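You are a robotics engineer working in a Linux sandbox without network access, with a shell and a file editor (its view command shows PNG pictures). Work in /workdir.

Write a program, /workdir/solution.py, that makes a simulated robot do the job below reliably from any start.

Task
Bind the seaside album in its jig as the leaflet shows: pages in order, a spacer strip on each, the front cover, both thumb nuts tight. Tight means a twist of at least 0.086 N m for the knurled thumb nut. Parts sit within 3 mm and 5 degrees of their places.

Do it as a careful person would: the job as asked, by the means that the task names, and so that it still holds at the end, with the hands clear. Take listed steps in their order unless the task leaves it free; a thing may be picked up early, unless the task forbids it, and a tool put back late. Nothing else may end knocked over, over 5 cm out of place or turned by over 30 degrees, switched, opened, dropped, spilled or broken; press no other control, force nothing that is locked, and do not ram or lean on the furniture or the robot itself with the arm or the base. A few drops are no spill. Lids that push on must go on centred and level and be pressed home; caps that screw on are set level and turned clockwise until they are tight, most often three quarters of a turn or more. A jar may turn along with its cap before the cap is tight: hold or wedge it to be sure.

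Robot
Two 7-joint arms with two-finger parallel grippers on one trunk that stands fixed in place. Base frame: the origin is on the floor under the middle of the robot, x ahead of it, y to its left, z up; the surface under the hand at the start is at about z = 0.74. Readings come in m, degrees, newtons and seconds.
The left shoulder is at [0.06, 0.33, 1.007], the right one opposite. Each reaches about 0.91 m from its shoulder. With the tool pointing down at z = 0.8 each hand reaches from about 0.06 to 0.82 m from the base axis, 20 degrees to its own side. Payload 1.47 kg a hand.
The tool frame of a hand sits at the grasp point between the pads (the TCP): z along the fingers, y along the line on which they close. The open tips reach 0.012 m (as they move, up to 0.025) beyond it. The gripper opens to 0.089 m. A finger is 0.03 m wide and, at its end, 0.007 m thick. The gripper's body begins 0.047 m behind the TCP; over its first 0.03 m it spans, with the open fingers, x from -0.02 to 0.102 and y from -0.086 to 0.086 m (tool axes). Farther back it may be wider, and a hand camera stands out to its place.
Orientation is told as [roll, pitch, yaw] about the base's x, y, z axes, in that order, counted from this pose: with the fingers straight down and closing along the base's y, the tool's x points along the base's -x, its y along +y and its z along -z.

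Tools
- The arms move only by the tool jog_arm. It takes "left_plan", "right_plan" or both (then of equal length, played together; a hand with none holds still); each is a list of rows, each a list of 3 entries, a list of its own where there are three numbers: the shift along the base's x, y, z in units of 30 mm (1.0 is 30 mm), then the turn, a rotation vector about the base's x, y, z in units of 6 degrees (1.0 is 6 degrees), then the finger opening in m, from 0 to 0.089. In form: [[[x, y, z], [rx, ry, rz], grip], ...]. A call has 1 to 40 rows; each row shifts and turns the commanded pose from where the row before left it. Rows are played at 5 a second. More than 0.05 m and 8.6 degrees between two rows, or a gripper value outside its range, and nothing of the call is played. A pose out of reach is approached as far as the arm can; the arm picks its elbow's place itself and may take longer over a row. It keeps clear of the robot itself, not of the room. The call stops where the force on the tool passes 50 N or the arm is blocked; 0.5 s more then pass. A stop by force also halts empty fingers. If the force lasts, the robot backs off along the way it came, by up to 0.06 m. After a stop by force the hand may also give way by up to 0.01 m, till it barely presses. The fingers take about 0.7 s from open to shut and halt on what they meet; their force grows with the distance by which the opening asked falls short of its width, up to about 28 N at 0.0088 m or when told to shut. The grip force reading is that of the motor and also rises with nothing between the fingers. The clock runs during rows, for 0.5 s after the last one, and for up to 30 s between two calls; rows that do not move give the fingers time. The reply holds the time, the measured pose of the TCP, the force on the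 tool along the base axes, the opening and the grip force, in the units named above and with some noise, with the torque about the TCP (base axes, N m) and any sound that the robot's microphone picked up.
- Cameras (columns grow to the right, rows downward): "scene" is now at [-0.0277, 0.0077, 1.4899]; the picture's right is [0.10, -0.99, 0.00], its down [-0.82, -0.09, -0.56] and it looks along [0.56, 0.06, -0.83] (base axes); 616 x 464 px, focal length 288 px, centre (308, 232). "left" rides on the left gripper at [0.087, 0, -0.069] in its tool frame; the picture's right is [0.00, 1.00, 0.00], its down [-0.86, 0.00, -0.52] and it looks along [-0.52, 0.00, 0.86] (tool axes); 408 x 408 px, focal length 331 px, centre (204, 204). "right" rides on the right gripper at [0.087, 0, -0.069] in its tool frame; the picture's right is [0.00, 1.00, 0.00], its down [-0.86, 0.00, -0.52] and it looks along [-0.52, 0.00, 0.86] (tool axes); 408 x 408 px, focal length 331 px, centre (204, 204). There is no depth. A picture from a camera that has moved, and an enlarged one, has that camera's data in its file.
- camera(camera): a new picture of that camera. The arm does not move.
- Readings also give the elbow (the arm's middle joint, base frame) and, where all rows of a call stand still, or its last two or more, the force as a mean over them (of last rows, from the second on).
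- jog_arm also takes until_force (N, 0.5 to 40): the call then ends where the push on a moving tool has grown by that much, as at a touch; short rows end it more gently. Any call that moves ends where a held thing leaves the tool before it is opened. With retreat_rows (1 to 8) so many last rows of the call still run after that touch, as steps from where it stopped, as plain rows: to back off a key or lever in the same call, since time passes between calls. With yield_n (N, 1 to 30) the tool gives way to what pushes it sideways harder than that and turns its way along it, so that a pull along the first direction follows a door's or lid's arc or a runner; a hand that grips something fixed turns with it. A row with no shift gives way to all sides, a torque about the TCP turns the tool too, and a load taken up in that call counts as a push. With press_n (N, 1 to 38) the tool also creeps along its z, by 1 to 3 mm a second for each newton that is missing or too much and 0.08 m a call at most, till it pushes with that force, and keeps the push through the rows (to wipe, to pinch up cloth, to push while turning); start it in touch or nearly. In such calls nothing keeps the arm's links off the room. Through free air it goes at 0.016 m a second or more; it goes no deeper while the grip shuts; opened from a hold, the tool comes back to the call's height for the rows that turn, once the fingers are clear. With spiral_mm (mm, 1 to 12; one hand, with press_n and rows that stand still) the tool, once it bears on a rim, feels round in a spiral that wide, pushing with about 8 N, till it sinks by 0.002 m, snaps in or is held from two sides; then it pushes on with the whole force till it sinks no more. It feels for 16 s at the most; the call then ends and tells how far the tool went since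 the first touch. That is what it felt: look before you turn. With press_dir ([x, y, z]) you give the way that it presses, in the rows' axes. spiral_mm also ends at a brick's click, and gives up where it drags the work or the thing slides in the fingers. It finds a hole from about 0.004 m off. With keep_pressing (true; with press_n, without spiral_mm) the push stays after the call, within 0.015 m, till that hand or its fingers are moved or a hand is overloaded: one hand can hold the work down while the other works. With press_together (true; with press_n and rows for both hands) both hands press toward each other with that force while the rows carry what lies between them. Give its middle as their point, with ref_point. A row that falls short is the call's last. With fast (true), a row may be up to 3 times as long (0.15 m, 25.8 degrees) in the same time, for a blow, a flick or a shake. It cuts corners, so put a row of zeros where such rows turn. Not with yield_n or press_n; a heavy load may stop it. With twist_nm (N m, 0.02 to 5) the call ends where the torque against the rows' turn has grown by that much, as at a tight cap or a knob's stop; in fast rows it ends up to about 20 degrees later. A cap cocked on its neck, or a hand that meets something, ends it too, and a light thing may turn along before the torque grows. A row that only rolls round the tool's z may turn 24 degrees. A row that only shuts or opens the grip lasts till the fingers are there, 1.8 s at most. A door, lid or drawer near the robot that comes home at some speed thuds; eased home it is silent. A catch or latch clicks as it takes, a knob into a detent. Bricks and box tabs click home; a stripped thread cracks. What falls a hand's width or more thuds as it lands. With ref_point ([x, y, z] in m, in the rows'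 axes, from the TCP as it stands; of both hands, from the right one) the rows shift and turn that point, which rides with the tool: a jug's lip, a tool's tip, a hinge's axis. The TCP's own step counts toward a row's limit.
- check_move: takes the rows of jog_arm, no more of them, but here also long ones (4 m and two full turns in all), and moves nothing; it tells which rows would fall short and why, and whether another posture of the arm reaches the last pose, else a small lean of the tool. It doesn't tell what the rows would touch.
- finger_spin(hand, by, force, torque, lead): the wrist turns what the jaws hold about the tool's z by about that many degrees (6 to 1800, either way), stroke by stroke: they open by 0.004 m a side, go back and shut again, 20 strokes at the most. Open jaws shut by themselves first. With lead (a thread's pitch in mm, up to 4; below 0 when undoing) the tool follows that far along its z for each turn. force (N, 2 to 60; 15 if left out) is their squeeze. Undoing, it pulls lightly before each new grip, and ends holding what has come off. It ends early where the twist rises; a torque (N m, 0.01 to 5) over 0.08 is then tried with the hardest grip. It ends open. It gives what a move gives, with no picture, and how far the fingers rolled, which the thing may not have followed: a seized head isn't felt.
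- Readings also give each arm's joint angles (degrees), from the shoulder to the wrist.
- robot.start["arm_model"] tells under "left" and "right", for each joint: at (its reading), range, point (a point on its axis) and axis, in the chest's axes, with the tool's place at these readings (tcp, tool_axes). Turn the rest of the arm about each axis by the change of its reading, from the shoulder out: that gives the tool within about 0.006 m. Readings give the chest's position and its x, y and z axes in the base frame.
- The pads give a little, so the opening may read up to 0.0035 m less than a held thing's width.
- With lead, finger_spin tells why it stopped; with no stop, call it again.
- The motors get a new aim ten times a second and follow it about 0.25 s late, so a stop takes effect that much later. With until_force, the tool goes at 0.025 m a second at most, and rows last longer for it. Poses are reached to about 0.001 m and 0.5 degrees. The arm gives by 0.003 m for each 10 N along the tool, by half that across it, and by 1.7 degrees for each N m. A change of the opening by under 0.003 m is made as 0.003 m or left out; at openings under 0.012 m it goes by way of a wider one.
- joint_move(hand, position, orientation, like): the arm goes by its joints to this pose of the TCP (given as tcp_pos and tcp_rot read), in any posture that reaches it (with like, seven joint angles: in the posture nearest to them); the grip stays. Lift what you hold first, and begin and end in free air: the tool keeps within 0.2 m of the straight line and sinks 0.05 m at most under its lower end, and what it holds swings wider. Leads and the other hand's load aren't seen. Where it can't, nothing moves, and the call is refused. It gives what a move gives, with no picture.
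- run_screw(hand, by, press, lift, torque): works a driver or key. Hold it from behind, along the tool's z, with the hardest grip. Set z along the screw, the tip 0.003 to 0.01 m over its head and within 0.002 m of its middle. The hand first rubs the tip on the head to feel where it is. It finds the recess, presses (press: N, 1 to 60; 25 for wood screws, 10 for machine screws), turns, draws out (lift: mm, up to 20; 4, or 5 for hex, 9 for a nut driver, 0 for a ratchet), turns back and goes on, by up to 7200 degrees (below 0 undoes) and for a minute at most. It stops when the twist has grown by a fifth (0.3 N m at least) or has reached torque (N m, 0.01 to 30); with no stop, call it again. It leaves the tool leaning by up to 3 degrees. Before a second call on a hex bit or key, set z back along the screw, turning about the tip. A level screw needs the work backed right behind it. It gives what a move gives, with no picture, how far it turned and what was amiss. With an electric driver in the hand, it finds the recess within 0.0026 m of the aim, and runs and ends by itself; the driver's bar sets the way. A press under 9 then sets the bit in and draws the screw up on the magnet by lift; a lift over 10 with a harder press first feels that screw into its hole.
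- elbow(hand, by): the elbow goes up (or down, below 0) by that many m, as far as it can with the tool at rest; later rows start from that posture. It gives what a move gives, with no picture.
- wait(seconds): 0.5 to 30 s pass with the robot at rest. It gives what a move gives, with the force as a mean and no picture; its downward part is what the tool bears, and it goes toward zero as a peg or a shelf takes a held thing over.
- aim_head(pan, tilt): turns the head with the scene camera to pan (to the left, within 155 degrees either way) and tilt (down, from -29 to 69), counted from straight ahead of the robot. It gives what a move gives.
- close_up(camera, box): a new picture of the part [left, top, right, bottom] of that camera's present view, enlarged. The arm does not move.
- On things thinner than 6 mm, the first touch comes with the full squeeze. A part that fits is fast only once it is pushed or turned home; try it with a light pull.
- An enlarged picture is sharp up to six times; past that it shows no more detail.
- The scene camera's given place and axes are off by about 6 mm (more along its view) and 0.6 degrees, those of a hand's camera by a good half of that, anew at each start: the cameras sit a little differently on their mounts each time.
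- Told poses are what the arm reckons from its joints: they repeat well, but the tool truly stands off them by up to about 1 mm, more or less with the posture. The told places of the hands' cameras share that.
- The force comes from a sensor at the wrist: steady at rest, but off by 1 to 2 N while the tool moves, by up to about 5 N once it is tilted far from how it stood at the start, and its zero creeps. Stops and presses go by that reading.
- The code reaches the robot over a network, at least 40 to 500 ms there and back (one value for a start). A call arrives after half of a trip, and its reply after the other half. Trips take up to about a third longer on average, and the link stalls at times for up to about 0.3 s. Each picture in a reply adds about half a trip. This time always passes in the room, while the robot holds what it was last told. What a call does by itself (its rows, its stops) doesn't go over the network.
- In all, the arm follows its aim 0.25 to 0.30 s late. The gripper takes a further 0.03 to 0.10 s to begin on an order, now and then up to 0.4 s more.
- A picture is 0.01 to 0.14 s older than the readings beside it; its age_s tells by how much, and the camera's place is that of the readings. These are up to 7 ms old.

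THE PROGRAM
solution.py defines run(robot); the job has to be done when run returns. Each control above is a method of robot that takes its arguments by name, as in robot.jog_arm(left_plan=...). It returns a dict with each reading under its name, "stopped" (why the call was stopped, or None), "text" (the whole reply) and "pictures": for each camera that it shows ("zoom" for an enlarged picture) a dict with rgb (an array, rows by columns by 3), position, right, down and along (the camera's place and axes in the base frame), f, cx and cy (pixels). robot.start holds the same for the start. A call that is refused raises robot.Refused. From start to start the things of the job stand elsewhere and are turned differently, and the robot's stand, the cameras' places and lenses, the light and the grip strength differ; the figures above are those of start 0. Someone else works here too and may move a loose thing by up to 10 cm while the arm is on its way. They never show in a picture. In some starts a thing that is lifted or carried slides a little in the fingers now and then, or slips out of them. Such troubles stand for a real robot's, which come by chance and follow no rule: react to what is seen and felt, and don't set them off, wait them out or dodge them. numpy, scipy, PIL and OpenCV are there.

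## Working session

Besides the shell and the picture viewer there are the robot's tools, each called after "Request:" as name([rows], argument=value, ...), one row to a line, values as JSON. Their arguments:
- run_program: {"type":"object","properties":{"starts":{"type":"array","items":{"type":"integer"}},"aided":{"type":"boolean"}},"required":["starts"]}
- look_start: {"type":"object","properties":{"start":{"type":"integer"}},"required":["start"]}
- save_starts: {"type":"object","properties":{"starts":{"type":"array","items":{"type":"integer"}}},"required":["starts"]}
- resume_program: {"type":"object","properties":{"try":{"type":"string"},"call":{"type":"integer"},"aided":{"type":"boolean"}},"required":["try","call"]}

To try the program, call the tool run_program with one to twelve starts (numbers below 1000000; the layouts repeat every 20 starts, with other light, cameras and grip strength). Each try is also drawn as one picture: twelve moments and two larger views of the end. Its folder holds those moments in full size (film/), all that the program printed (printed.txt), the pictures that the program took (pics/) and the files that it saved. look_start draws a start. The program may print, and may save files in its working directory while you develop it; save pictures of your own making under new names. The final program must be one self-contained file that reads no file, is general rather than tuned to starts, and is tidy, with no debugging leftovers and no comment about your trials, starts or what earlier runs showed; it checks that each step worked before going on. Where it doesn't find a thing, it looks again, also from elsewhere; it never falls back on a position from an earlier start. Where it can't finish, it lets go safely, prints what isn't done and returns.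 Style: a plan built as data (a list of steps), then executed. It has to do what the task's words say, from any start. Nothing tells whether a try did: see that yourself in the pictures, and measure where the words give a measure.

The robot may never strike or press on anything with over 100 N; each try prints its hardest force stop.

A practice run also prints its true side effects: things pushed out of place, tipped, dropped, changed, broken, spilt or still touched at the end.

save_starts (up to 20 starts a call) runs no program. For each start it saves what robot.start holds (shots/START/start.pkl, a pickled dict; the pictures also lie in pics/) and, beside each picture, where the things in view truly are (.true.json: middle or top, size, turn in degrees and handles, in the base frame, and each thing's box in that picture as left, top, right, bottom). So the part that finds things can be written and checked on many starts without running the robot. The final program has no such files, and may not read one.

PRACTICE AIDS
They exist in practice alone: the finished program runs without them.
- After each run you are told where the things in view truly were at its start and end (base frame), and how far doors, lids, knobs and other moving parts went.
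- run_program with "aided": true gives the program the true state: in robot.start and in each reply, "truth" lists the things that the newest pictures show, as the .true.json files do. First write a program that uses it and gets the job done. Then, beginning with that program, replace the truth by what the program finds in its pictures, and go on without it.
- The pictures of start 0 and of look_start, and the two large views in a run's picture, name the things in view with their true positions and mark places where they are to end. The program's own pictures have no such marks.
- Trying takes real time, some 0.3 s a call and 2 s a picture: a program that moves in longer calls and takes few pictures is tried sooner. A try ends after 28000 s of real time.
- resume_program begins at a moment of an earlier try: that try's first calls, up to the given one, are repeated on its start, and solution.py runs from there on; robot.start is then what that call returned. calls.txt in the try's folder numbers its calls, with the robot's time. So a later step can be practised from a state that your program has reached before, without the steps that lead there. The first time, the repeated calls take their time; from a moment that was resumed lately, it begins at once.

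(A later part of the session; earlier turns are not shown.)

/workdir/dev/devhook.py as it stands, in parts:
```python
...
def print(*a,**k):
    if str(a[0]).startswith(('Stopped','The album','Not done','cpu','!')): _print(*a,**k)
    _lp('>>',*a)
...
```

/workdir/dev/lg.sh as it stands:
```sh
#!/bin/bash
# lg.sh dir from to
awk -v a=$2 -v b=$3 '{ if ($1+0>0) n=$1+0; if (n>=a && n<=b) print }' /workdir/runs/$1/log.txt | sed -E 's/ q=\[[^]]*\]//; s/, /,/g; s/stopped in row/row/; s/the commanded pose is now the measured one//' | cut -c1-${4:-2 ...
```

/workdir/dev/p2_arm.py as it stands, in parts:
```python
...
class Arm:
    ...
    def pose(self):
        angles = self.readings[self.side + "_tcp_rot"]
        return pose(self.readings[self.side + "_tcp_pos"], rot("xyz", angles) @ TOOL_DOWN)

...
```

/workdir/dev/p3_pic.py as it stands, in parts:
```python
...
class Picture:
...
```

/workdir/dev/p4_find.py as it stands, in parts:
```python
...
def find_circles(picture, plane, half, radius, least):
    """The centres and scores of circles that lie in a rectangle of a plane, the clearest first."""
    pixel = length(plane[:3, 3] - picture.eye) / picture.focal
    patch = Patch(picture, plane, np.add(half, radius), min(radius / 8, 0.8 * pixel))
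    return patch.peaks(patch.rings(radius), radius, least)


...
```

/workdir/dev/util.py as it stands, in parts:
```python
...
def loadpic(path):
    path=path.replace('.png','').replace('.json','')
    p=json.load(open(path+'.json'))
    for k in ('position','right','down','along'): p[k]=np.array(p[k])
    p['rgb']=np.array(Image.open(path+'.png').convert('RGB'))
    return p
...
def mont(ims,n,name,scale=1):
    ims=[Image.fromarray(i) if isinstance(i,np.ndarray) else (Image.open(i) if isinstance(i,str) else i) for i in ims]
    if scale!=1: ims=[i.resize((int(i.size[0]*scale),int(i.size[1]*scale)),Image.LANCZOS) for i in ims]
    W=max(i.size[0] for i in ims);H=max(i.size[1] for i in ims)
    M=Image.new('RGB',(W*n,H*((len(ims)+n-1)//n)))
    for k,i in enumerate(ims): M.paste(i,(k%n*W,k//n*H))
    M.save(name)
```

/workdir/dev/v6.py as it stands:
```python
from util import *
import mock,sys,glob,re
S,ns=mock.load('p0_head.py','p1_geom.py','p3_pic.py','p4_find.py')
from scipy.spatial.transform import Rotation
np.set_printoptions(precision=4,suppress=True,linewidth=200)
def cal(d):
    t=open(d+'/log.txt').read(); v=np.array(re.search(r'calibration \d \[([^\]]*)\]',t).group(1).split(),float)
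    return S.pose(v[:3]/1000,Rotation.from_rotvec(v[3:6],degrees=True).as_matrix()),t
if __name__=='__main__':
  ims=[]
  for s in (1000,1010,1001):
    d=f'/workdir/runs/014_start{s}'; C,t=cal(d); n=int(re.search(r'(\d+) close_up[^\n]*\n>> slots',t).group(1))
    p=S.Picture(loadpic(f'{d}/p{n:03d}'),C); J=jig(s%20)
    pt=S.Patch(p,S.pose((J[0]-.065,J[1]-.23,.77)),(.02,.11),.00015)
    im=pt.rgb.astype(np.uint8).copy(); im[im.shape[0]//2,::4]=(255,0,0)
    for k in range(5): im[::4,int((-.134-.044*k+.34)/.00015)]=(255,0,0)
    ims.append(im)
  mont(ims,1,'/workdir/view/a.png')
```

Request:
run_program(starts=[1002,1003,1006,1007,1011,1014,1015,1018])

```text
start 1002: the program ran to its end; ended at 352 s after 207 calls; force stops 0; side effects: none; picture: runs/015_start1002/film.png
truly, at the start (base frame, m): whale album page middle [0.5, -0.24, 0.825], turned 90.0 degrees; spacer strip middle [0.52, 0.12, 0.762], turned -90.0 degrees; seahorse album page middle [0.5, -0.152, 0.825], turned 90.0 degrees; spacer strip middle [0.52, 0.172, 0.762], turned -90.0 degrees; octopus album page middle [0.5, -0.284, 0.825], turned 90.0 degrees; spacer strip middle [0.52, 0.224, 0.762], turned -90.0 degrees; compass album page middle [0.5, -0.196, 0.825], turned 90.0 degrees; spacer strip middle [0.52, 0.276, 0.762], turned -90.0 degrees; album front cover middle [0.5, -0.329, 0.828], turned 90.0 degrees; knurled thumb nut middle [0.381, 0.148, 0.755], turned -85.0 degrees; album back cover middle [0.5, -0.02, 0.792], turned -90.0 degrees; album project board middle [0.48, -0.02, 0.76], turned -90.0 degrees; album leaflet middle [0.762, 0.017, 0.873], turned -89.0 degrees
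truly, at the end (base frame, m): whale album page middle [0.499, -0.02, 0.78], turned -91.0 degrees; spacer strip middle [0.501, 0.045, 0.781], turned -90.0 degrees; seahorse album page middle [0.501, -0.02, 0.785], turned -90.0 degrees; spacer strip middle [0.501, 0.046, 0.786], turned -90.0 degrees; octopus album page middle [0.501, -0.02, 0.79], turned -90.0 degrees; spacer strip middle [0.5, 0.045, 0.791], turned -90.0 degrees; album front cover middle [0.5, -0.02, 0.798], turned -90.0 degrees; knurled thumb nut middle [0.381, 0.148, 0.755], turned -85.0 degrees; knurled thumb nut middle [0.395, 0.231, 0.755], turned -111.0 degrees; album back cover middle [0.501, -0.02, 0.792], turned -90.0 degrees; album project board middle [0.48, -0.02, 0.76], turned -90.0 degrees; album leaflet middle [0.762, 0.017, 0.873], turned -89.0 degrees
Stopped at the far nut: the nut is gone.
Not done: the far nut, the near nut, clearing the hands
cpu 6.9

start 1003: the program ran to its end; ended at 599 s after 257 calls; force stops 0; side effects: none; picture: runs/015_start1003/film.png
truly, at the start (base frame, m): whale album page middle [0.4, -0.24, 0.825], turned 90.0 degrees; spacer strip middle [0.42, 0.12, 0.762], turned -90.0 degrees; seahorse album page middle [0.4, -0.152, 0.825], turned 90.0 degrees; spacer strip middle [0.42, 0.172, 0.762], turned -90.0 degrees; octopus album page middle [0.4, -0.284, 0.825], turned 90.0 degrees; spacer strip middle [0.42, 0.224, 0.762], turned -90.0 degrees; compass album page middle [0.4, -0.196, 0.825], turned 90.0 degrees; spacer strip middle [0.42, 0.276, 0.762], turned -90.0 degrees; album front cover middle [0.4, -0.331, 0.828], turned -3.0 degrees; knurled thumb nut middle [0.295, 0.14, 0.755], turned 90.0 degrees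; knurled thumb nut middle [0.295, 0.22, 0.755], turned 90.0 degrees; album back cover middle [0.4, -0.02, 0.792], turned -90.0 degrees; album project board middle [0.38, -0.02, 0.76], turned -90.0 degrees; album leaflet middle [0.664, -0.018, 0.873], turned -91.0 degrees
truly, at the end (base frame, m): whale album page middle [0.398, -0.02, 0.78], turned -91.0 degrees; seahorse album page middle [0.398, -0.019, 0.785], turned -91.0 degrees; album front cover middle [0.399, -0.02, 0.799], turned -90.0 degrees; knurled thumb nut middle [0.435, 0.047, 0.807], turned 93.0 degrees; knurled thumb nut middle [0.365, 0.047, 0.812], turned 29.0 degrees; cotton cloth middle [0.548, 0.519, 0.759], its own corners [[0.619, 0.631, 0.755], [0.523, 0.595, 0.741], [0.414, 0.587, 0.741], [0.594, 0.413, 0.741]], 31% lying open; album back cover middle [0.4, -0.019, 0.792], turned -90.0 degrees; album project board middle [0.38, -0.02, 0.76], turned -90.0 degrees
The album is bound.
cpu 8.4

start 1006: the program ran to its end; ended at 136 s after 76 calls; force stops 0; side effects: none; picture: runs/015_start1006/film.png
truly, at the start (base frame, m): whale album page middle [0.4, -0.14, 0.825], turned 90.0 degrees; spacer strip middle [0.42, 0.22, 0.762], turned -90.0 degrees; seahorse album page middle [0.4, -0.052, 0.825], turned 90.0 degrees; spacer strip middle [0.42, 0.272, 0.762], turned -90.0 degrees; octopus album page middle [0.4, -0.184, 0.825], turned 90.0 degrees; spacer strip middle [0.42, 0.324, 0.762], turned -90.0 degrees; compass album page middle [0.4, -0.096, 0.825], turned 90.0 degrees; spacer strip middle [0.42, 0.376, 0.762], turned -90.0 degrees; album front cover middle [0.4, -0.231, 0.828], turned -3.0 degrees; knurled thumb nut middle [0.295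, 0.24, 0.755], turned 90.0 degrees; knurled thumb nut middle [0.295, 0.32, 0.755], turned 90.0 degrees; album back cover middle [0.4, 0.08, 0.792], turned -90.0 degrees; album project board middle [0.38, 0.08, 0.76], turned -90.0 degrees; album leaflet middle [0.661, 0.046, 0.873], turned -88.0 degrees
truly, at the end (base frame, m): whale album page middle [0.399, 0.08, 0.78], turned -91.0 degrees; spacer strip middle [0.4, 0.145, 0.781], turned -90.0 degrees; seahorse album page middle [0.4, -0.052, 0.825], turned 90.0 degrees; spacer strip middle [0.42, 0.272, 0.762], turned -90.0 degrees; octopus album page middle [0.4, -0.184, 0.825], turned 90.0 degrees; spacer strip middle [0.42, 0.324, 0.762], turned -90.0 degrees; compass album page middle [0.4, -0.096, 0.825], turned 90.0 degrees; spacer strip middle [0.42, 0.376, 0.762], turned -90.0 degrees; album front cover middle [0.4, -0.231, 0.828], turned -3.0 degrees; knurled thumb nut middle [0.295, 0.24, 0.755], turned 90.0 degrees; knurled thumb nut middle [0.295, 0.32, 0.755], turned 90.0 degrees; album back cover middle [0.4, 0.08, 0.792], turned -90.0 degrees; album project board middle [0.38, 0.08, 0.76], turned -90.0 degrees; album leaflet middle [0.661, 0.046, 0.873], turned -88.0 degrees
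Stopped at page 2: the right arm finds no free way to [ 0.316 -0.055  0.946].
Not done: page 2, spacer strip 2, page 3, spacer strip 3, page 4, spacer strip 4, the front cover, the far nut, the near nut, clearing the hands
cpu 3.3

start 1007: the program ran to its end; ended at 780 s after 253 calls; force stops 0; side effects: none; picture: runs/015_start1007/film.png
truly, at the start (base frame, m): whale album page middle [0.4, -0.19, 0.825], turned 90.0 degrees; spacer strip middle [0.42, 0.17, 0.762], turned -90.0 degrees; seahorse album page middle [0.4, -0.102, 0.825], turned 90.0 degrees; spacer strip middle [0.42, 0.222, 0.762], turned -90.0 degrees; octopus album page middle [0.4, -0.234, 0.825], turned 90.0 degrees; spacer strip middle [0.42, 0.274, 0.762], turned -90.0 degrees; compass album page middle [0.4, -0.146, 0.825], turned 90.0 degrees; spacer strip middle [0.42, 0.326, 0.762], turned -90.0 degrees; album front cover middle [0.4, -0.281, 0.828], turned -3.0 degrees; knurled thumb nut middle [0.295, 0.19, 0.755], turned 90.0 degrees; knurled thumb nut middle [0.294, 0.28, 0.755], turned 75.0 degrees; album back cover middle [0.4, 0.03, 0.792], turned -90.0 degrees; album project board middle [0.38, 0.03, 0.76], turned -90.0 degrees; album leaflet middle [0.658, 0.047, 0.873], turned -92.0 degrees
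truly, at the end (base frame, m): seahorse album page middle [0.399, 0.03, 0.785], turned -91.0 degrees; octopus album page middle [0.401, 0.031, 0.79], turned -90.0 degrees; album front cover middle [0.401, 0.03, 0.799], turned -90.0 degrees; knurled thumb nut middle [0.436, 0.096, 0.807], turned 97.0 degrees; knurled thumb nut middle [0.366, 0.096, 0.807], turned 77.0 degrees; cotton cloth middle [0.548, 0.569, 0.759], its own corners [[0.62, 0.681, 0.755], [0.523, 0.645, 0.741], [0.414, 0.637, 0.741], [0.594, 0.463, 0.741]], 31% lying open; album back cover middle [0.4, 0.03, 0.792], turned -90.0 degrees; album project board middle [0.38, 0.03, 0.76], turned -90.0 degrees
The album is bound.
cpu 8.7

start 1011: the program ran to its end; ended at 48 s after 28 calls; force stops 0; side effects: none; picture: runs/015_start1011/film.png
truly, at the start (base frame, m): whale album page middle [0.55, -0.09, 0.825], turned 90.0 degrees; spacer strip middle [0.57, 0.27, 0.762], turned -90.0 degrees; seahorse album page middle [0.55, -0.002, 0.825], turned 90.0 degrees; spacer strip middle [0.57, 0.322, 0.762], turned -90.0 degrees; octopus album page middle [0.55, -0.134, 0.825], turned 90.0 degrees; spacer strip middle [0.57, 0.374, 0.762], turned -90.0 degrees; compass album page middle [0.55, -0.046, 0.825], turned 90.0 degrees; spacer strip middle [0.57, 0.426, 0.762], turned -90.0 degrees; album front cover middle [0.55, -0.179, 0.828], turned 90.0 degrees; knurled thumb nut middle [0.429, 0.297, 0.755], turned 91.0 degrees; knurled thumb nut middle [0.445, 0.37, 0.755], turned 90.0 degrees; album back cover middle [0.55, 0.13, 0.792], turned -90.0 degrees; album project board middle [0.53, 0.13, 0.76], turned -90.0 degrees
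truly, at the end (base frame, m): whale album page middle [0.55, -0.09, 0.825], turned 90.0 degrees; seahorse album page middle [0.55, -0.002, 0.825], turned 90.0 degrees; octopus album page middle [0.55, -0.134, 0.825], turned 90.0 degrees; compass album page middle [0.55, -0.046, 0.825], turned 90.0 degrees; album front cover middle [0.55, -0.179, 0.828], turned 90.0 degrees; album back cover middle [0.55, 0.13, 0.792], turned -90.0 degrees; album project board middle [0.53, 0.13, 0.76], turned -90.0 degrees; album leaflet middle [0.809, 0.13, 0.873], turned -90.0 degrees
Stopped at finding the cards: the cards are not seen in the rack.
Not done: finding the cards, page 1, spacer strip 1, page 2, spacer strip 2, page 3, spacer strip 3, page 4, spacer strip 4, the front cover, the far nut, the near nut, clearing the hands
cpu 1.5

start 1014: the program ran to its end; ended at 133 s after 64 calls; force stops 0; side effects: album spacer is still touched; picture: runs/015_start1014/film.png
truly, at the start (base frame, m): whale album page middle [0.5, -0.19, 0.825], turned 90.0 degrees; spacer strip middle [0.52, 0.17, 0.762], turned -90.0 degrees; seahorse album page middle [0.5, -0.102, 0.825], turned 90.0 degrees; spacer strip middle [0.52, 0.222, 0.762], turned -90.0 degrees; octopus album page middle [0.5, -0.234, 0.825], turned 90.0 degrees; spacer strip middle [0.52, 0.274, 0.762], turned -90.0 degrees; compass album page middle [0.5, -0.146, 0.825], turned 90.0 degrees; spacer strip middle [0.52, 0.326, 0.762], turned -90.0 degrees; album front cover middle [0.5, -0.279, 0.828], turned 90.0 degrees; knurled thumb nut middle [0.424, 0.181, 0.755], turned -49.0 degrees; knurled thumb nut middle [0.409, 0.269, 0.755], turned -134.0 degrees; album back cover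 middle [0.5, 0.03, 0.792], turned -90.0 degrees; album project board middle [0.48, 0.03, 0.76], turned -90.0 degrees
truly, at the end (base frame, m): whale album page middle [0.498, 0.03, 0.781], turned -91.0 degrees; spacer strip middle [0.499, 0.095, 0.827], turned -90.0 degrees; seahorse album page middle [0.5, -0.102, 0.825], turned 90.0 degrees; spacer strip middle [0.52, 0.222, 0.762], turned -90.0 degrees; octopus album page middle [0.5, -0.234, 0.825], turned 90.0 degrees; spacer strip middle [0.52, 0.274, 0.762], turned -90.0 degrees; compass album page middle [0.5, -0.146, 0.825], turned 90.0 degrees; spacer strip middle [0.52, 0.326, 0.762], turned -90.0 degrees; album front cover middle [0.5, -0.279, 0.828], turned 90.0 degrees; knurled thumb nut middle [0.424, 0.181, 0.755], turned -49.0 degrees; knurled thumb nut middle [0.409, 0.269, 0.755], turned -134.0 degrees; album back cover middle [0.5, 0.03, 0.792], turned -90.0 degrees; album project board middle [0.48, 0.03, 0.76], turned -90.0 degrees; album leaflet middle [0.763, 0.004, 0.873], turned -90.0 degrees
Stopped at spacer strip 1: the strip's holes do not show.
Not done: spacer strip 1, page 2, spacer strip 2, page 3, spacer strip 3, page 4, spacer strip 4, the front cover, the far nut, the near nut, clearing the hands
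cpu 2.8

start 1015: the program ran to its end; ended at 388 s after 202 calls; force stops 0; side effects: none; picture: runs/015_start1015/film.png
truly, at the start (base frame, m): whale album page middle [0.65, -0.19, 0.825], turned 90.0 degrees; spacer strip middle [0.67, 0.17, 0.762], turned -90.0 degrees; seahorse album page middle [0.65, -0.102, 0.825], turned 90.0 degrees; spacer strip middle [0.67, 0.222, 0.762], turned -90.0 degrees; octopus album page middle [0.65, -0.234, 0.825], turned 90.0 degrees; spacer strip middle [0.67, 0.274, 0.762], turned -90.0 degrees; compass album page middle [0.65, -0.146, 0.825], turned 90.0 degrees; spacer strip middle [0.67, 0.326, 0.762], turned -90.0 degrees; album front cover middle [0.65, -0.279, 0.828], turned 90.0 degrees; knurled thumb nut middle [0.559, 0.175, 0.755], turned -103.0 degrees; knurled thumb nut middle [0.545, 0.27, 0.755], turned 90.0 degrees; album back cover middle [0.65, 0.03, 0.792], turned -90.0 degrees; album project board middle [0.63, 0.03, 0.76], turned -90.0 degrees
truly, at the end (base frame, m): whale album page middle [0.649, 0.03, 0.78], turned -91.0 degrees; spacer strip middle [0.651, 0.096, 0.781], turned -90.0 degrees; seahorse album page middle [0.65, 0.03, 0.785], turned -90.0 degrees; spacer strip middle [0.651, 0.097, 0.786], turned -90.0 degrees; octopus album page middle [0.651, 0.031, 0.79], turned -90.0 degrees; spacer strip middle [0.651, 0.096, 0.791], turned -90.0 degrees; compass album page middle [0.65, 0.03, 0.794], turned -90.0 degrees; album front cover middle [0.65, 0.03, 0.798], turned -90.0 degrees; knurled thumb nut middle [0.559, 0.175, 0.755], turned -103.0 degrees; knurled thumb nut middle [0.545, 0.27, 0.755], turned 90.0 degrees; album back cover middle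 [0.651, 0.03, 0.792], turned -90.0 degrees; album project board middle [0.63, 0.03, 0.76], turned -90.0 degrees; album leaflet middle [0.912, 0.034, 0.873], turned -90.0 degrees
Stopped at the far nut: the nut is gone.
Not done: the far nut, the near nut, clearing the hands
cpu 6.8

start 1018: the program ran to its end; ended at 0 s after 0 calls; force stops 0; side effects: none; picture: runs/015_start1018/film.png
truly, at the start (base frame, m): whale album page middle [0.5, -0.29, 0.825], turned 90.0 degrees; spacer strip middle [0.52, 0.07, 0.762], turned -90.0 degrees; seahorse album page middle [0.5, -0.202, 0.825], turned 90.0 degrees; spacer strip middle [0.52, 0.122, 0.762], turned -90.0 degrees; octopus album page middle [0.5, -0.334, 0.825], turned 90.0 degrees; spacer strip middle [0.52, 0.174, 0.762], turned -90.0 degrees; compass album page middle [0.5, -0.246, 0.825], turned 90.0 degrees; spacer strip middle [0.52, 0.226, 0.762], turned -90.0 degrees; album front cover middle [0.5, -0.381, 0.828], turned -3.0 degrees; knurled thumb nut middle [0.395, 0.09, 0.755], turned 90.0 degrees; knurled thumb nut middle [0.395, 0.17, 0.755], turned 90.0 degrees; album back cover middle [0.5, -0.07, 0.792], turned -90.0 degrees; album project board middle [0.48, -0.07, 0.76], turned -90.0 degrees; album leaflet middle [0.756, -0.081, 0.873], turned -91.0 degrees
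truly, at the end (base frame, m): whale album page middle [0.5, -0.29, 0.825], turned 90.0 degrees; spacer strip middle [0.52, 0.07, 0.762], turned -90.0 degrees; seahorse album page middle [0.5, -0.202, 0.825], turned 90.0 degrees; spacer strip middle [0.52, 0.122, 0.762], turned -90.0 degrees; octopus album page middle [0.5, -0.334, 0.825], turned 90.0 degrees; spacer strip middle [0.52, 0.174, 0.762], turned -90.0 degrees; compass album page middle [0.5, -0.246, 0.825], turned 90.0 degrees; spacer strip middle [0.52, 0.226, 0.762], turned -90.0 degrees; album front cover middle [0.5, -0.381, 0.828], turned -3.0 degrees; knurled thumb nut middle [0.395, 0.09, 0.755], turned 90.0 degrees; knurled thumb nut middle [0.395, 0.17, 0.755], turned 90.0 degrees; album back cover middle [0.5, -0.07, 0.792], turned -90.0 degrees; album project board middle [0.48, -0.07, 0.76], turned -90.0 degrees; album leaflet middle [0.756, -0.081, 0.873], turned -91.0 degrees
Stopped at finding the jig: the jig is not in sight.
Not done: finding the jig, reading the leaflet, finding the posts, setting the camera, finding the cards, page 1, spacer strip 1, page 2, spacer strip 2, page 3, spacer strip 3, page 4, spacer strip 4, the front cover, the far nut, the near nut, clearing the hands
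cpu 0.1
```

```bash
cd /workdir/runs; ../dev/lg.sh 015_start1003 243 255 210| grep -v "^[0-9]* \(close\|camera\)"; echo; grep "slots\|>> cards" 015_start1011/log.txt | cut -c1-200; grep -h ">> nut\|>> spin\|>> twist\|>> post " 015_start1007/log.txt | cut -c1-170;  grep -h ">> strip \[" 015_start100[237]/log.txt | cut -c1-170; cd ../dev;  python -c "
from util import *
import glob
ims=[]
for s,n in ((1002,1),(1015,1),(1014,1),(1011,2),(1003,0)):
    fs=sorted(glob.glob(f'/workdir/runs/015_start{s}/p[0-9]*.png'))
    ims+=fs[-n:] if n else fs[-3:-1]
ims.append(Image.open('/workdir/runs/015_start1018/film/'+sorted(__import__('os').listdir('/workdir/runs/015_start1018/film'))[0]).resize((408,307)))
mont(ims,4,'/workdir/view/a.png')"; ls /workdir/runs/015_start1018/*
```

```text
243 jog_a l t=551.5 p=[0.3645,0.0455,0.8409] r=[-0.1,-0.1,-179.8] F=[-0.3,-0.3,-0.5] T=[0.05,-0.04,0.0] w=0.0184 g=18.6   
244 jog_a l t=553.2 p=[0.3645,0.0453,0.8379] r=[-0.1,-0.1,-179.8] F=[0.0,-0.2,0.1] T=[0.05,-0.02,0.0] w=0.0184 g=18.8 {'until_force': 4} STOP row 5 (left hand): touch 
>> nut depth 0.000200000000000089
245 jog_a l t=570.5 p=[0.3685,0.0471,0.8259] r=[-0.1,-0.3,-179.4] F=[2.7,-6.0,5.7] T=[-0.06,-0.1,0.01] w=0.0176 g=15.7 {'press_n': 8,'spiral_mm': 3}  ['the left tool went since the first touch: [0.0039,0.0019,-
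>> nut depth after spiral 0.012201069607650772
246 finge l t=582.7 p=[0.3683,0.0451,0.826] r=[0.0,-0.2,148.5] F=[-0.4,0.0,-0.4] T=[0.0,-0.06,0.0] w=0.0272 g=0.1 {'by': 1080,'lead': 0.7,'torque': 0.13} STOP the twist at the wrist rose to the torque asked for
>> spin the twist at the wrist rose to the torque asked for 0.01210197539908442 [-0.4  0.  -0.4]
247 jog_a l t=583.9 p=[0.3683,0.0451,0.826] r=[0.0,-0.2,148.5] F=[-0.1,0.0,-0.2] T=[0.02,-0.03,0.01] w=0.0172 g=22.7   
248 jog_a l t=586.0 p=[0.3678,0.0445,0.8263] r=[0.1,-0.1,137.8] F=[-0.1,-0.9,-0.4] T=[0.02,-0.07,-0.03] w=0.0172 g=23.2 {'twist_nm': 0.11} STOP row 7 (left hand): the torque grew by the amount asked;  
>> twist row 7 (left hand): the torque grew by the amount asked;  [ 0.02 -0.07 -0.03]
249 wait l t=587.1 p=[0.3678,0.0445,0.8263] r=[0.1,-0.1,137.8] F=[-0.2,-0.6,-0.5] T=[0.03,-0.04,-0.01] w=0.0172 g=22.8 {'seconds': 0.5}  
>> twist [ 0.03 -0.04 -0.01]
250 jog_a l t=588.3 p=[0.3678,0.0446,0.8263] r=[0.1,-0.1,137.8] F=[-0.4,0.1,-0.5] T=[-0.01,-0.06,0.0] w=0.0304 g=0.2   
251 jog_a l t=589.7 p=[0.3679,0.0445,0.8867] r=[0.1,-0.1,137.8] F=[-0.2,-0.3,-0.5] T=[0.06,-0.04,0.0] w=0.0304 g=0.0   
252 jog_a l t=591.1 p=[0.3679,0.0445,0.8865] r=[0.1,-0.1,137.8] F=[-0.5,-0.2,-0.6] T=[0.04,-0.08,0.0] w=0.088 g=0.2   
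>> == clearing the hands
253 joint l t=593.3 p=[0.4481,-0.1142,1.0086] r=[-44.1,36.1,71.0] F=[-0.2,-0.1,-0.4] T=[0.01,-0.11,-0.06] w=0.088 g=0.1 dq=4   
254 joint l t=595.6 p=[0.4013,0.1127,0.8731] r=[-0.2,34.9,90.0] F=[-0.1,-0.3,-0.2] T=[0.04,-0.06,-0.03] w=0.088 g=0.1 dq=6   

>> slots [0.0217 0.0173 0.0185 0.0149 0.1063] [ 0.5419  0.5419  0.5418  0.5417  0.5416 -0.0406 -0.0817 -0.1228 -0.1639 -0.205 ]
>> post [-0.0308 -0.1604  0.    ]
>> nut [ 0.0068  1.1626 -0.0021] [-0.4187 -1.1445 14.9493]
>> nut depth 0.004302020266560458
>> spin None 0.008182199263498724 [0.9 0.  0.8]
>> spin the twist at the wrist rose to the torque asked for 0.010978126144401745 [ 0.9 -0.1  0.9]
>> twist stopped in row 3 (left hand): the torque grew by the amount asked; the commanded pose is now the measured one [-0.08  0.1  -0.12]
>> twist [-0.1   0.07 -0.07]
>> post [-0.6983  0.9939  0.    ]
>> nut [0.4666 1.2465 0.0052] [ 0.0826 -0.9081 15.2463]
>> nut depth 0.0041967372224961386
>> spin None 0.007683780570592602 [0.9 0.5 1.1]
>> spin None 0.011589654516865111 [0.5 0.1 0.6]
>> spin the twist at the wrist rose to the torque asked for 0.011404071471563748 [ 0.6 -0.1  0.7]
>> twist stopped in row 12 (left hand): the torque grew by the amount asked; the commanded pose is now the measured one [ 0.1   0.07 -0.09]
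>> twist [ 0.09  0.15 -0.05]
>> strip [0.0001 0.0007 0.    ] [ 0.     -0.     -0.2155] 0.07025929096456544 [ 0.011  -0.7132 18.6466]
>> strip [-0.      0.0001  0.    ] [ 0.     -0.      0.0501] 0.07022823609119498 [-0.0183 -0.7712 18.6465]
>> strip [0.0002 0.0018 0.    ] [ 0.      0.     -0.7785] 0.07010275878900729 [-0.0178 -0.7549 18.5466]
>> strip [-0.      0.0011  0.    ] [ 0.     -0.     -0.5316] 0.07004760522799414 [-0.3024 -0.8452 18.248 ]
>> strip [ 0.0005  0.0005 -0.    ] [-0.0015  0.     -0.867 ] 0.07024233315070845 [ 0.0255 -0.9796 18.3521]
>> strip [-0.0002  0.0002  0.    ] [-0.     0.     0.688] 0.07021664159263157 [-0.2492 -0.9373 18.6482]
>> strip [ 0.0007 -0.0001 -0.    ] [-0.0001  0.     -0.0551] 0.06976569256473979 [ 0.4959 -0.8738 18.6481]
>> strip [0.0006 0.0011 0.    ] [0.     0.     0.0824] 0.0697422695081573 [ 0.7448 -0.941  17.5482]
>> strip [0.0006 0.0011 0.    ] [0.    0.    0.003] 0.06981332200790122 [ 0.849  -1.0251 18.1469]
>> strip [-0.0003  0.0009  0.    ] [-0.     -0.     -0.0107] 0.06997700641280341 [ 0.1314 -0.8003 18.05  ]
>> strip [-0.0004  0.0011  0.    ] [-0.0021 -0.0022  0.416 ] 0.07000708497359816 [-0.7546 -0.8554 18.0455]
>> strip [-0.     0.001  0.   ] [-0.     -0.      0.1915] 0.06986990410549515 [-0.232  -0.9538 17.7453]
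>> strip [ 0.0004  0.0006 -0.    ] [-0.      0.0005  0.2676] 0.06970444521625974 [ 0.9495 -0.8942 17.6465]
>> strip [0.0001 0.0019 0.    ] [-0.0007 -0.      0.4111] 0.06999288610892772 [-0.0618 -0.8983 18.3459]
>> strip [-0.0002  0.      0.    ] [0.0011 0.0003 0.1517] 0.06994606821838603 [-0.2119 -0.9458 18.3468]
/workdir/runs/015_start1018/film.png
/workdir/runs/015_start1018/log.txt
/workdir/runs/015_start1018/printed.txt
/workdir/runs/015_start1018/solution.py

/workdir/runs/015_start1018/film:
00_0s.png
01_0s.png
02_0s.png
03_0s.png
04_0s.png
05_0s.png
06_0s.png
07_0s.png
08_0s.png
09_0s.png
10_0s.png
11_0s.png

/workdir/runs/015_start1018/pics:
000_left.json
000_left.png
000_right.json
000_right.png
000_scene.json
000_scene.png
```

View /workdir/view/a.png

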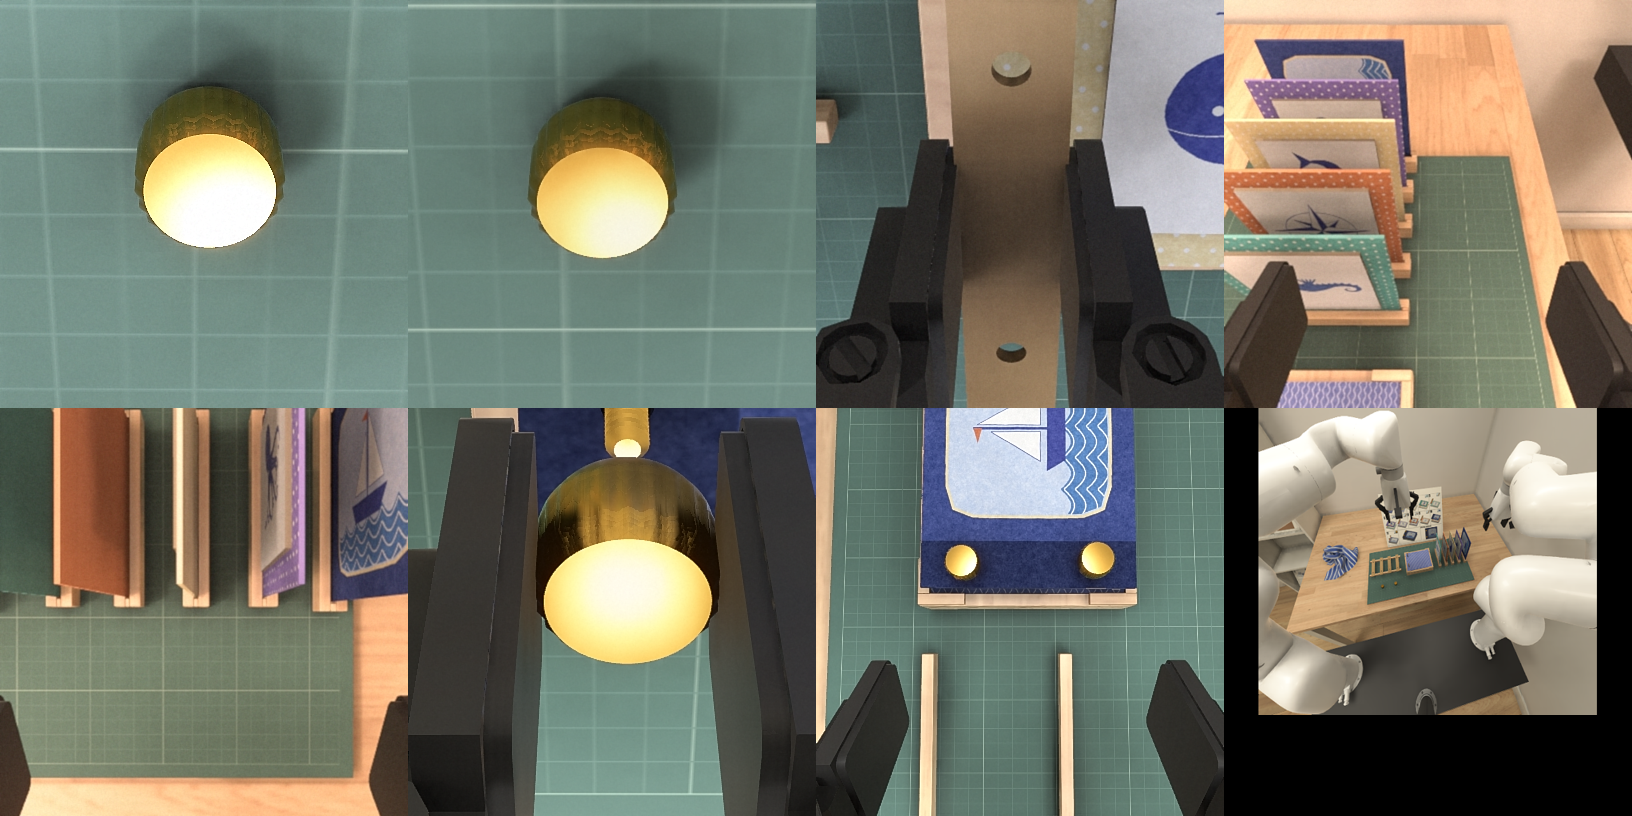

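```bash
cd /workdir/runs; ../dev/lg.sh 015_start1003 207 244 190| grep -v "^[0-9]* \(close\|camera\)" | grep -n "joint\|>> \|force\|^22[89]\|^24" | cut -d: -f2- ; grep -h "calibration" 015_*/log.txt | cut -c1-150; cd ../dev; cat > v7.py <<'EOF'
from v6 import *
for s in (1002,1015):
    d=f'/workdir/runs/015_start{s}'; C,t=cal(d); f=sorted(glob.glob(d+'/p[0-9]*.png'))[-1]; D=loadpic(f); p=S.Picture(D,C)
    c=np.array(D['state']['left_tcp_pos']); c[2]=.762
    print(S.find_circles(p,S.pose(c),(.015,.015),.0078,.3))
d='/workdir/runs/015_start1014'; C,t=cal(d); f=sorted(glob.glob(d+'/p[0-9]*.png'))[-1]; D=loadpic(f); p=S.Picture(D,C)
c=np.array(D['state']['left_tcp_pos']); c[2]-=.018
print(c,S.find_circles(p,S.pose(c),(.047,.006),.0032,.3))
EOF
python v7.py
```

```text
210 jog_a l t=357.6 p=[0.2956,0.1411,0.7774] r=[0.1,-0.1,179.7] F=[-0.3,-0.4,-0.2] T=[0.05,-0.04,0.0] w=0.04 g=0.0 {'until_force': 3}  
>> nut [0.4934 0.3509 0.0015] [ 0.3839 -0.5725 15.1449]
216 jog_a l t=367.3 p=[0.4356,0.0459,0.8338] r=[0.0,0.0,179.6] F=[-0.2,0.2,0.4] T=[0.01,-0.04,0.0] w=0.0184 g=18.4 {'until_force': 4} STOP row 10 (left hand): touch 
>> nut depth 0.004598376953522054
>> spin None 0.006492198543790462 [-0.3 -0.2 -0.1]
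>> spin None 0.008181633992303428 [ 0.  -0.1 -0.2]
>> spin the twist at the wrist rose to the torque asked for 0.008188764145823924 [-0.3 -0.2 -0.3]
>> twist row 2 (left hand): the torque grew by the amount asked;  [-0.01 -0.03 -0.02]
>> twist [ 0.02  0.   -0.02]
>> == the near nut
226 joint l t=525.8 p=[0.4369,-0.0709,1.173] r=[42.0,80.5,-164.0] F=[0.0,-0.1,-0.6] T=[0.01,-0.17,-0.11] w=0.088 g=0.0 dq=4   
227 joint l t=528.2 p=[0.3062,0.0472,0.8695] r=[0.2,0.2,-179.8] F=[0.1,-0.2,0.1] T=[0.03,0.01,0.0] w=0.088 g=0.1 dq=4   
>> post [-0.8286  0.0776  0.    ]
229 joint l t=530.2 p=[0.2866,-0.0954,1.0058] r=[60.1,-40.2,163.4] F=[-0.1,0.0,-0.4] T=[0.02,-0.09,-0.06] w=0.0884 g=0.0 dq=4   
230 joint l t=532.7 p=[0.4742,0.1062,1.3873] r=[144.9,-9.7,143.4] F=[0.5,0.8,-0.1] T=[0.17,-0.28,-0.16] w=0.088 g=0.1 dq=61   
231 joint l t=535.2 p=[0.4169,-0.0886,1.0394] r=[79.0,-35.8,-153.1] F=[0.0,-0.2,-0.5] T=[0.0,-0.16,-0.12] w=0.088 g=0.1 dq=5   
232 joint l t=537.8 p=[0.2615,0.1821,0.9078] r=[0.0,31.1,179.9] F=[-0.2,-0.3,-0.4] T=[0.03,-0.06,-0.02] w=0.088 g=0.1 dq=2   
238 jog_a l t=544.4 p=[0.2956,0.221,0.777] r=[-0.1,-0.1,-179.8] F=[-0.5,-0.4,0.0] T=[0.05,-0.07,0.01] w=0.0396 g=0.1 {'until_force': 3}  
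240 jog_a l t=548.5 p=[0.3654,0.0453,0.8603] r=[-0.1,-0.1,-179.8] F=[-0.3,-0.1,-0.5] T=[0.01,-0.03,0.0] w=0.0184 g=18.1   
241 jog_a l t=549.9 p=[0.3659,0.0462,0.8497] r=[-0.1,-0.1,-179.8] F=[-0.4,-0.2,-0.3] T=[0.04,-0.07,0.0] w=0.0184 g=18.3   
>> nut [0.8824 0.6362 0.    ] [ 0.3582 -0.7995 14.8473]
243 jog_a l t=551.5 p=[0.3645,0.0455,0.8409] r=[-0.1,-0.1,-179.8] F=[-0.3,-0.3,-0.5] T=[0.05,-0.04,0.0] w=0.0184 g=18.6   
244 jog_a l t=553.2 p=[0.3645,0.0453,0.8379] r=[-0.1,-0.1,-179.8] F=[0.0,-0.2,0.1] T=[0.05,-0.02,0.0] w=0.0184 g=18.8 {'until_force': 4} STOP row 5 (left hand): touch 
>> nut depth 0.000200000000000089
>> calibration 5 [-1.0964  0.3709  5.0597 -0.1059 -0.0076  0.0853  0.8608 -0.0695 -0.0823] 0.19359027219709515
>> calibration 5 [-2.357   3.5779 -2.5803  0.0253 -0.1715  0.113   3.1532  3.5669 -0.1798] 0.19778963088053214
>> calibration 5 [-0.2315 -0.6685  4.4005  0.1342  0.1392 -0.048  -0.0739 -1.6398  0.0354] 0.19863991782296045
>> calibration 5 [-1.2068 -3.981  -7.9374  0.191   0.127  -0.3464  0.894  -4.2429  0.37  ] 0.17723353300019493
>> calibration 5 [ 0.5511  1.3065 -1.4392  0.2119 -0.0515  0.0747 -0.3921  0.394  -0.1642] 0.3277463352432527
>> calibration 5 [  0.7934   1.823  -11.1297  -0.1908  -0.0924  -0.0012  -0.5051   3.096   -0.0143] 0.15953672018399756
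>> calibration 5 [-0.6094 -4.4718 -6.2228 -0.1955  0.0328  0.0611  0.527  -3.4103  0.0001] 0.19683820972760113
(array([[0.3804, 0.149 , 0.762 ]]), array([0.6494], dtype=float32))
(array([[0.5601, 0.1741, 0.762 ]]), array([0.6457], dtype=float32))
[0.5003 0.0949 0.828 ] (array([[0.4648, 0.0938, 0.828 ],
       [0.5351, 0.0935, 0.828 ]]), array([0.8513, 0.5712], dtype=float32))
```

Request:
save_starts(starts=[2000,2001,2002,2003,2004,2005,2006,2007,2008,2009,2010,2011,2012,2013,2014,2015,2016,2017,2018,2019])

```text
shots/2000: start.pkl, pics/000_scene.true.json, pics/000_right.true.json, pics/000_left.true.json
shots/2001: start.pkl, pics/000_scene.true.json, pics/000_right.true.json, pics/000_left.true.json
shots/2002: start.pkl, pics/000_scene.true.json, pics/000_right.true.json, pics/000_left.true.json
shots/2003: start.pkl, pics/000_scene.true.json, pics/000_right.true.json, pics/000_left.true.json
shots/2004: start.pkl, pics/000_scene.true.json, pics/000_right.true.json, pics/000_left.true.json
shots/2005: start.pkl, pics/000_scene.true.json, pics/000_right.true.json, pics/000_left.true.json
shots/2006: start.pkl, pics/000_scene.true.json, pics/000_right.true.json, pics/000_left.true.json
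shots/2007: start.pkl, pics/000_scene.true.json, pics/000_right.true.json, pics/000_left.true.json
shots/2008: start.pkl, pics/000_scene.true.json, pics/000_right.true.json, pics/000_left.true.json
shots/2009: start.pkl, pics/000_scene.true.json, pics/000_right.true.json, pics/000_left.true.json
shots/2010: start.pkl, pics/000_scene.true.json, pics/000_right.true.json, pics/000_left.true.json
shots/2011: start.pkl, pics/000_scene.true.json, pics/000_right.true.json, pics/000_left.true.json
shots/2012: start.pkl, pics/000_scene.true.json, pics/000_right.true.json, pics/000_left.true.json
shots/2013: start.pkl, pics/000_scene.true.json, pics/000_right.true.json, pics/000_left.true.json
shots/2014: start.pkl, pics/000_scene.true.json, pics/000_right.true.json, pics/000_left.true.json
shots/2015: start.pkl, pics/000_scene.true.json, pics/000_right.true.json, pics/000_left.true.json
shots/2016: start.pkl, pics/000_scene.true.json, pics/000_right.true.json, pics/000_left.true.json
shots/2017: start.pkl, pics/000_scene.true.json, pics/000_right.true.json, pics/000_left.true.json
shots/2018: start.pkl, pics/000_scene.true.json, pics/000_right.true.json, pics/000_left.true.json
shots/2019: start.pkl, pics/000_scene.true.json, pics/000_right.true.json, pics/000_left.true.json
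```

Request:
save_starts(starts=[2020,2021,2022,2023,2024,2025,2026,2027,2028,2029,2030,2031,2032,2033,2034,2035,2036,2037,2038,2039])

```text
shots/2020: start.pkl, pics/000_scene.true.json, pics/000_right.true.json, pics/000_left.true.json
shots/2021: start.pkl, pics/000_scene.true.json, pics/000_right.true.json, pics/000_left.true.json
shots/2022: start.pkl, pics/000_scene.true.json, pics/000_right.true.json, pics/000_left.true.json
shots/2023: start.pkl, pics/000_scene.true.json, pics/000_right.true.json, pics/000_left.true.json
shots/2024: start.pkl, pics/000_scene.true.json, pics/000_right.true.json, pics/000_left.true.json
shots/2025: start.pkl, pics/000_scene.true.json, pics/000_right.true.json, pics/000_left.true.json
shots/2026: start.pkl, pics/000_scene.true.json, pics/000_right.true.json, pics/000_left.true.json
shots/2027: start.pkl, pics/000_scene.true.json, pics/000_right.true.json, pics/000_left.true.json
shots/2028: start.pkl, pics/000_scene.true.json, pics/000_right.true.json, pics/000_left.true.json
shots/2029: start.pkl, pics/000_scene.true.json, pics/000_right.true.json, pics/000_left.true.json
shots/2030: start.pkl, pics/000_scene.true.json, pics/000_right.true.json, pics/000_left.true.json
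shots/2031: start.pkl, pics/000_scene.true.json, pics/000_right.true.json, pics/000_left.true.json
shots/2032: start.pkl, pics/000_scene.true.json, pics/000_right.true.json, pics/000_left.true.json
shots/2033: start.pkl, pics/000_scene.true.json, pics/000_right.true.json, pics/000_left.true.json
shots/2034: start.pkl, pics/000_scene.true.json, pics/000_right.true.json, pics/000_left.true.json
shots/2035: start.pkl, pics/000_scene.true.json, pics/000_right.true.json, pics/000_left.true.json
shots/2036: start.pkl, pics/000_scene.true.json, pics/000_right.true.json, pics/000_left.true.json
shots/2037: start.pkl, pics/000_scene.true.json, pics/000_right.true.json, pics/000_left.true.json
shots/2038: start.pkl, pics/000_scene.true.json, pics/000_right.true.json, pics/000_left.true.json
shots/2039: start.pkl, pics/000_scene.true.json, pics/000_right.true.json, pics/000_left.true.json
```

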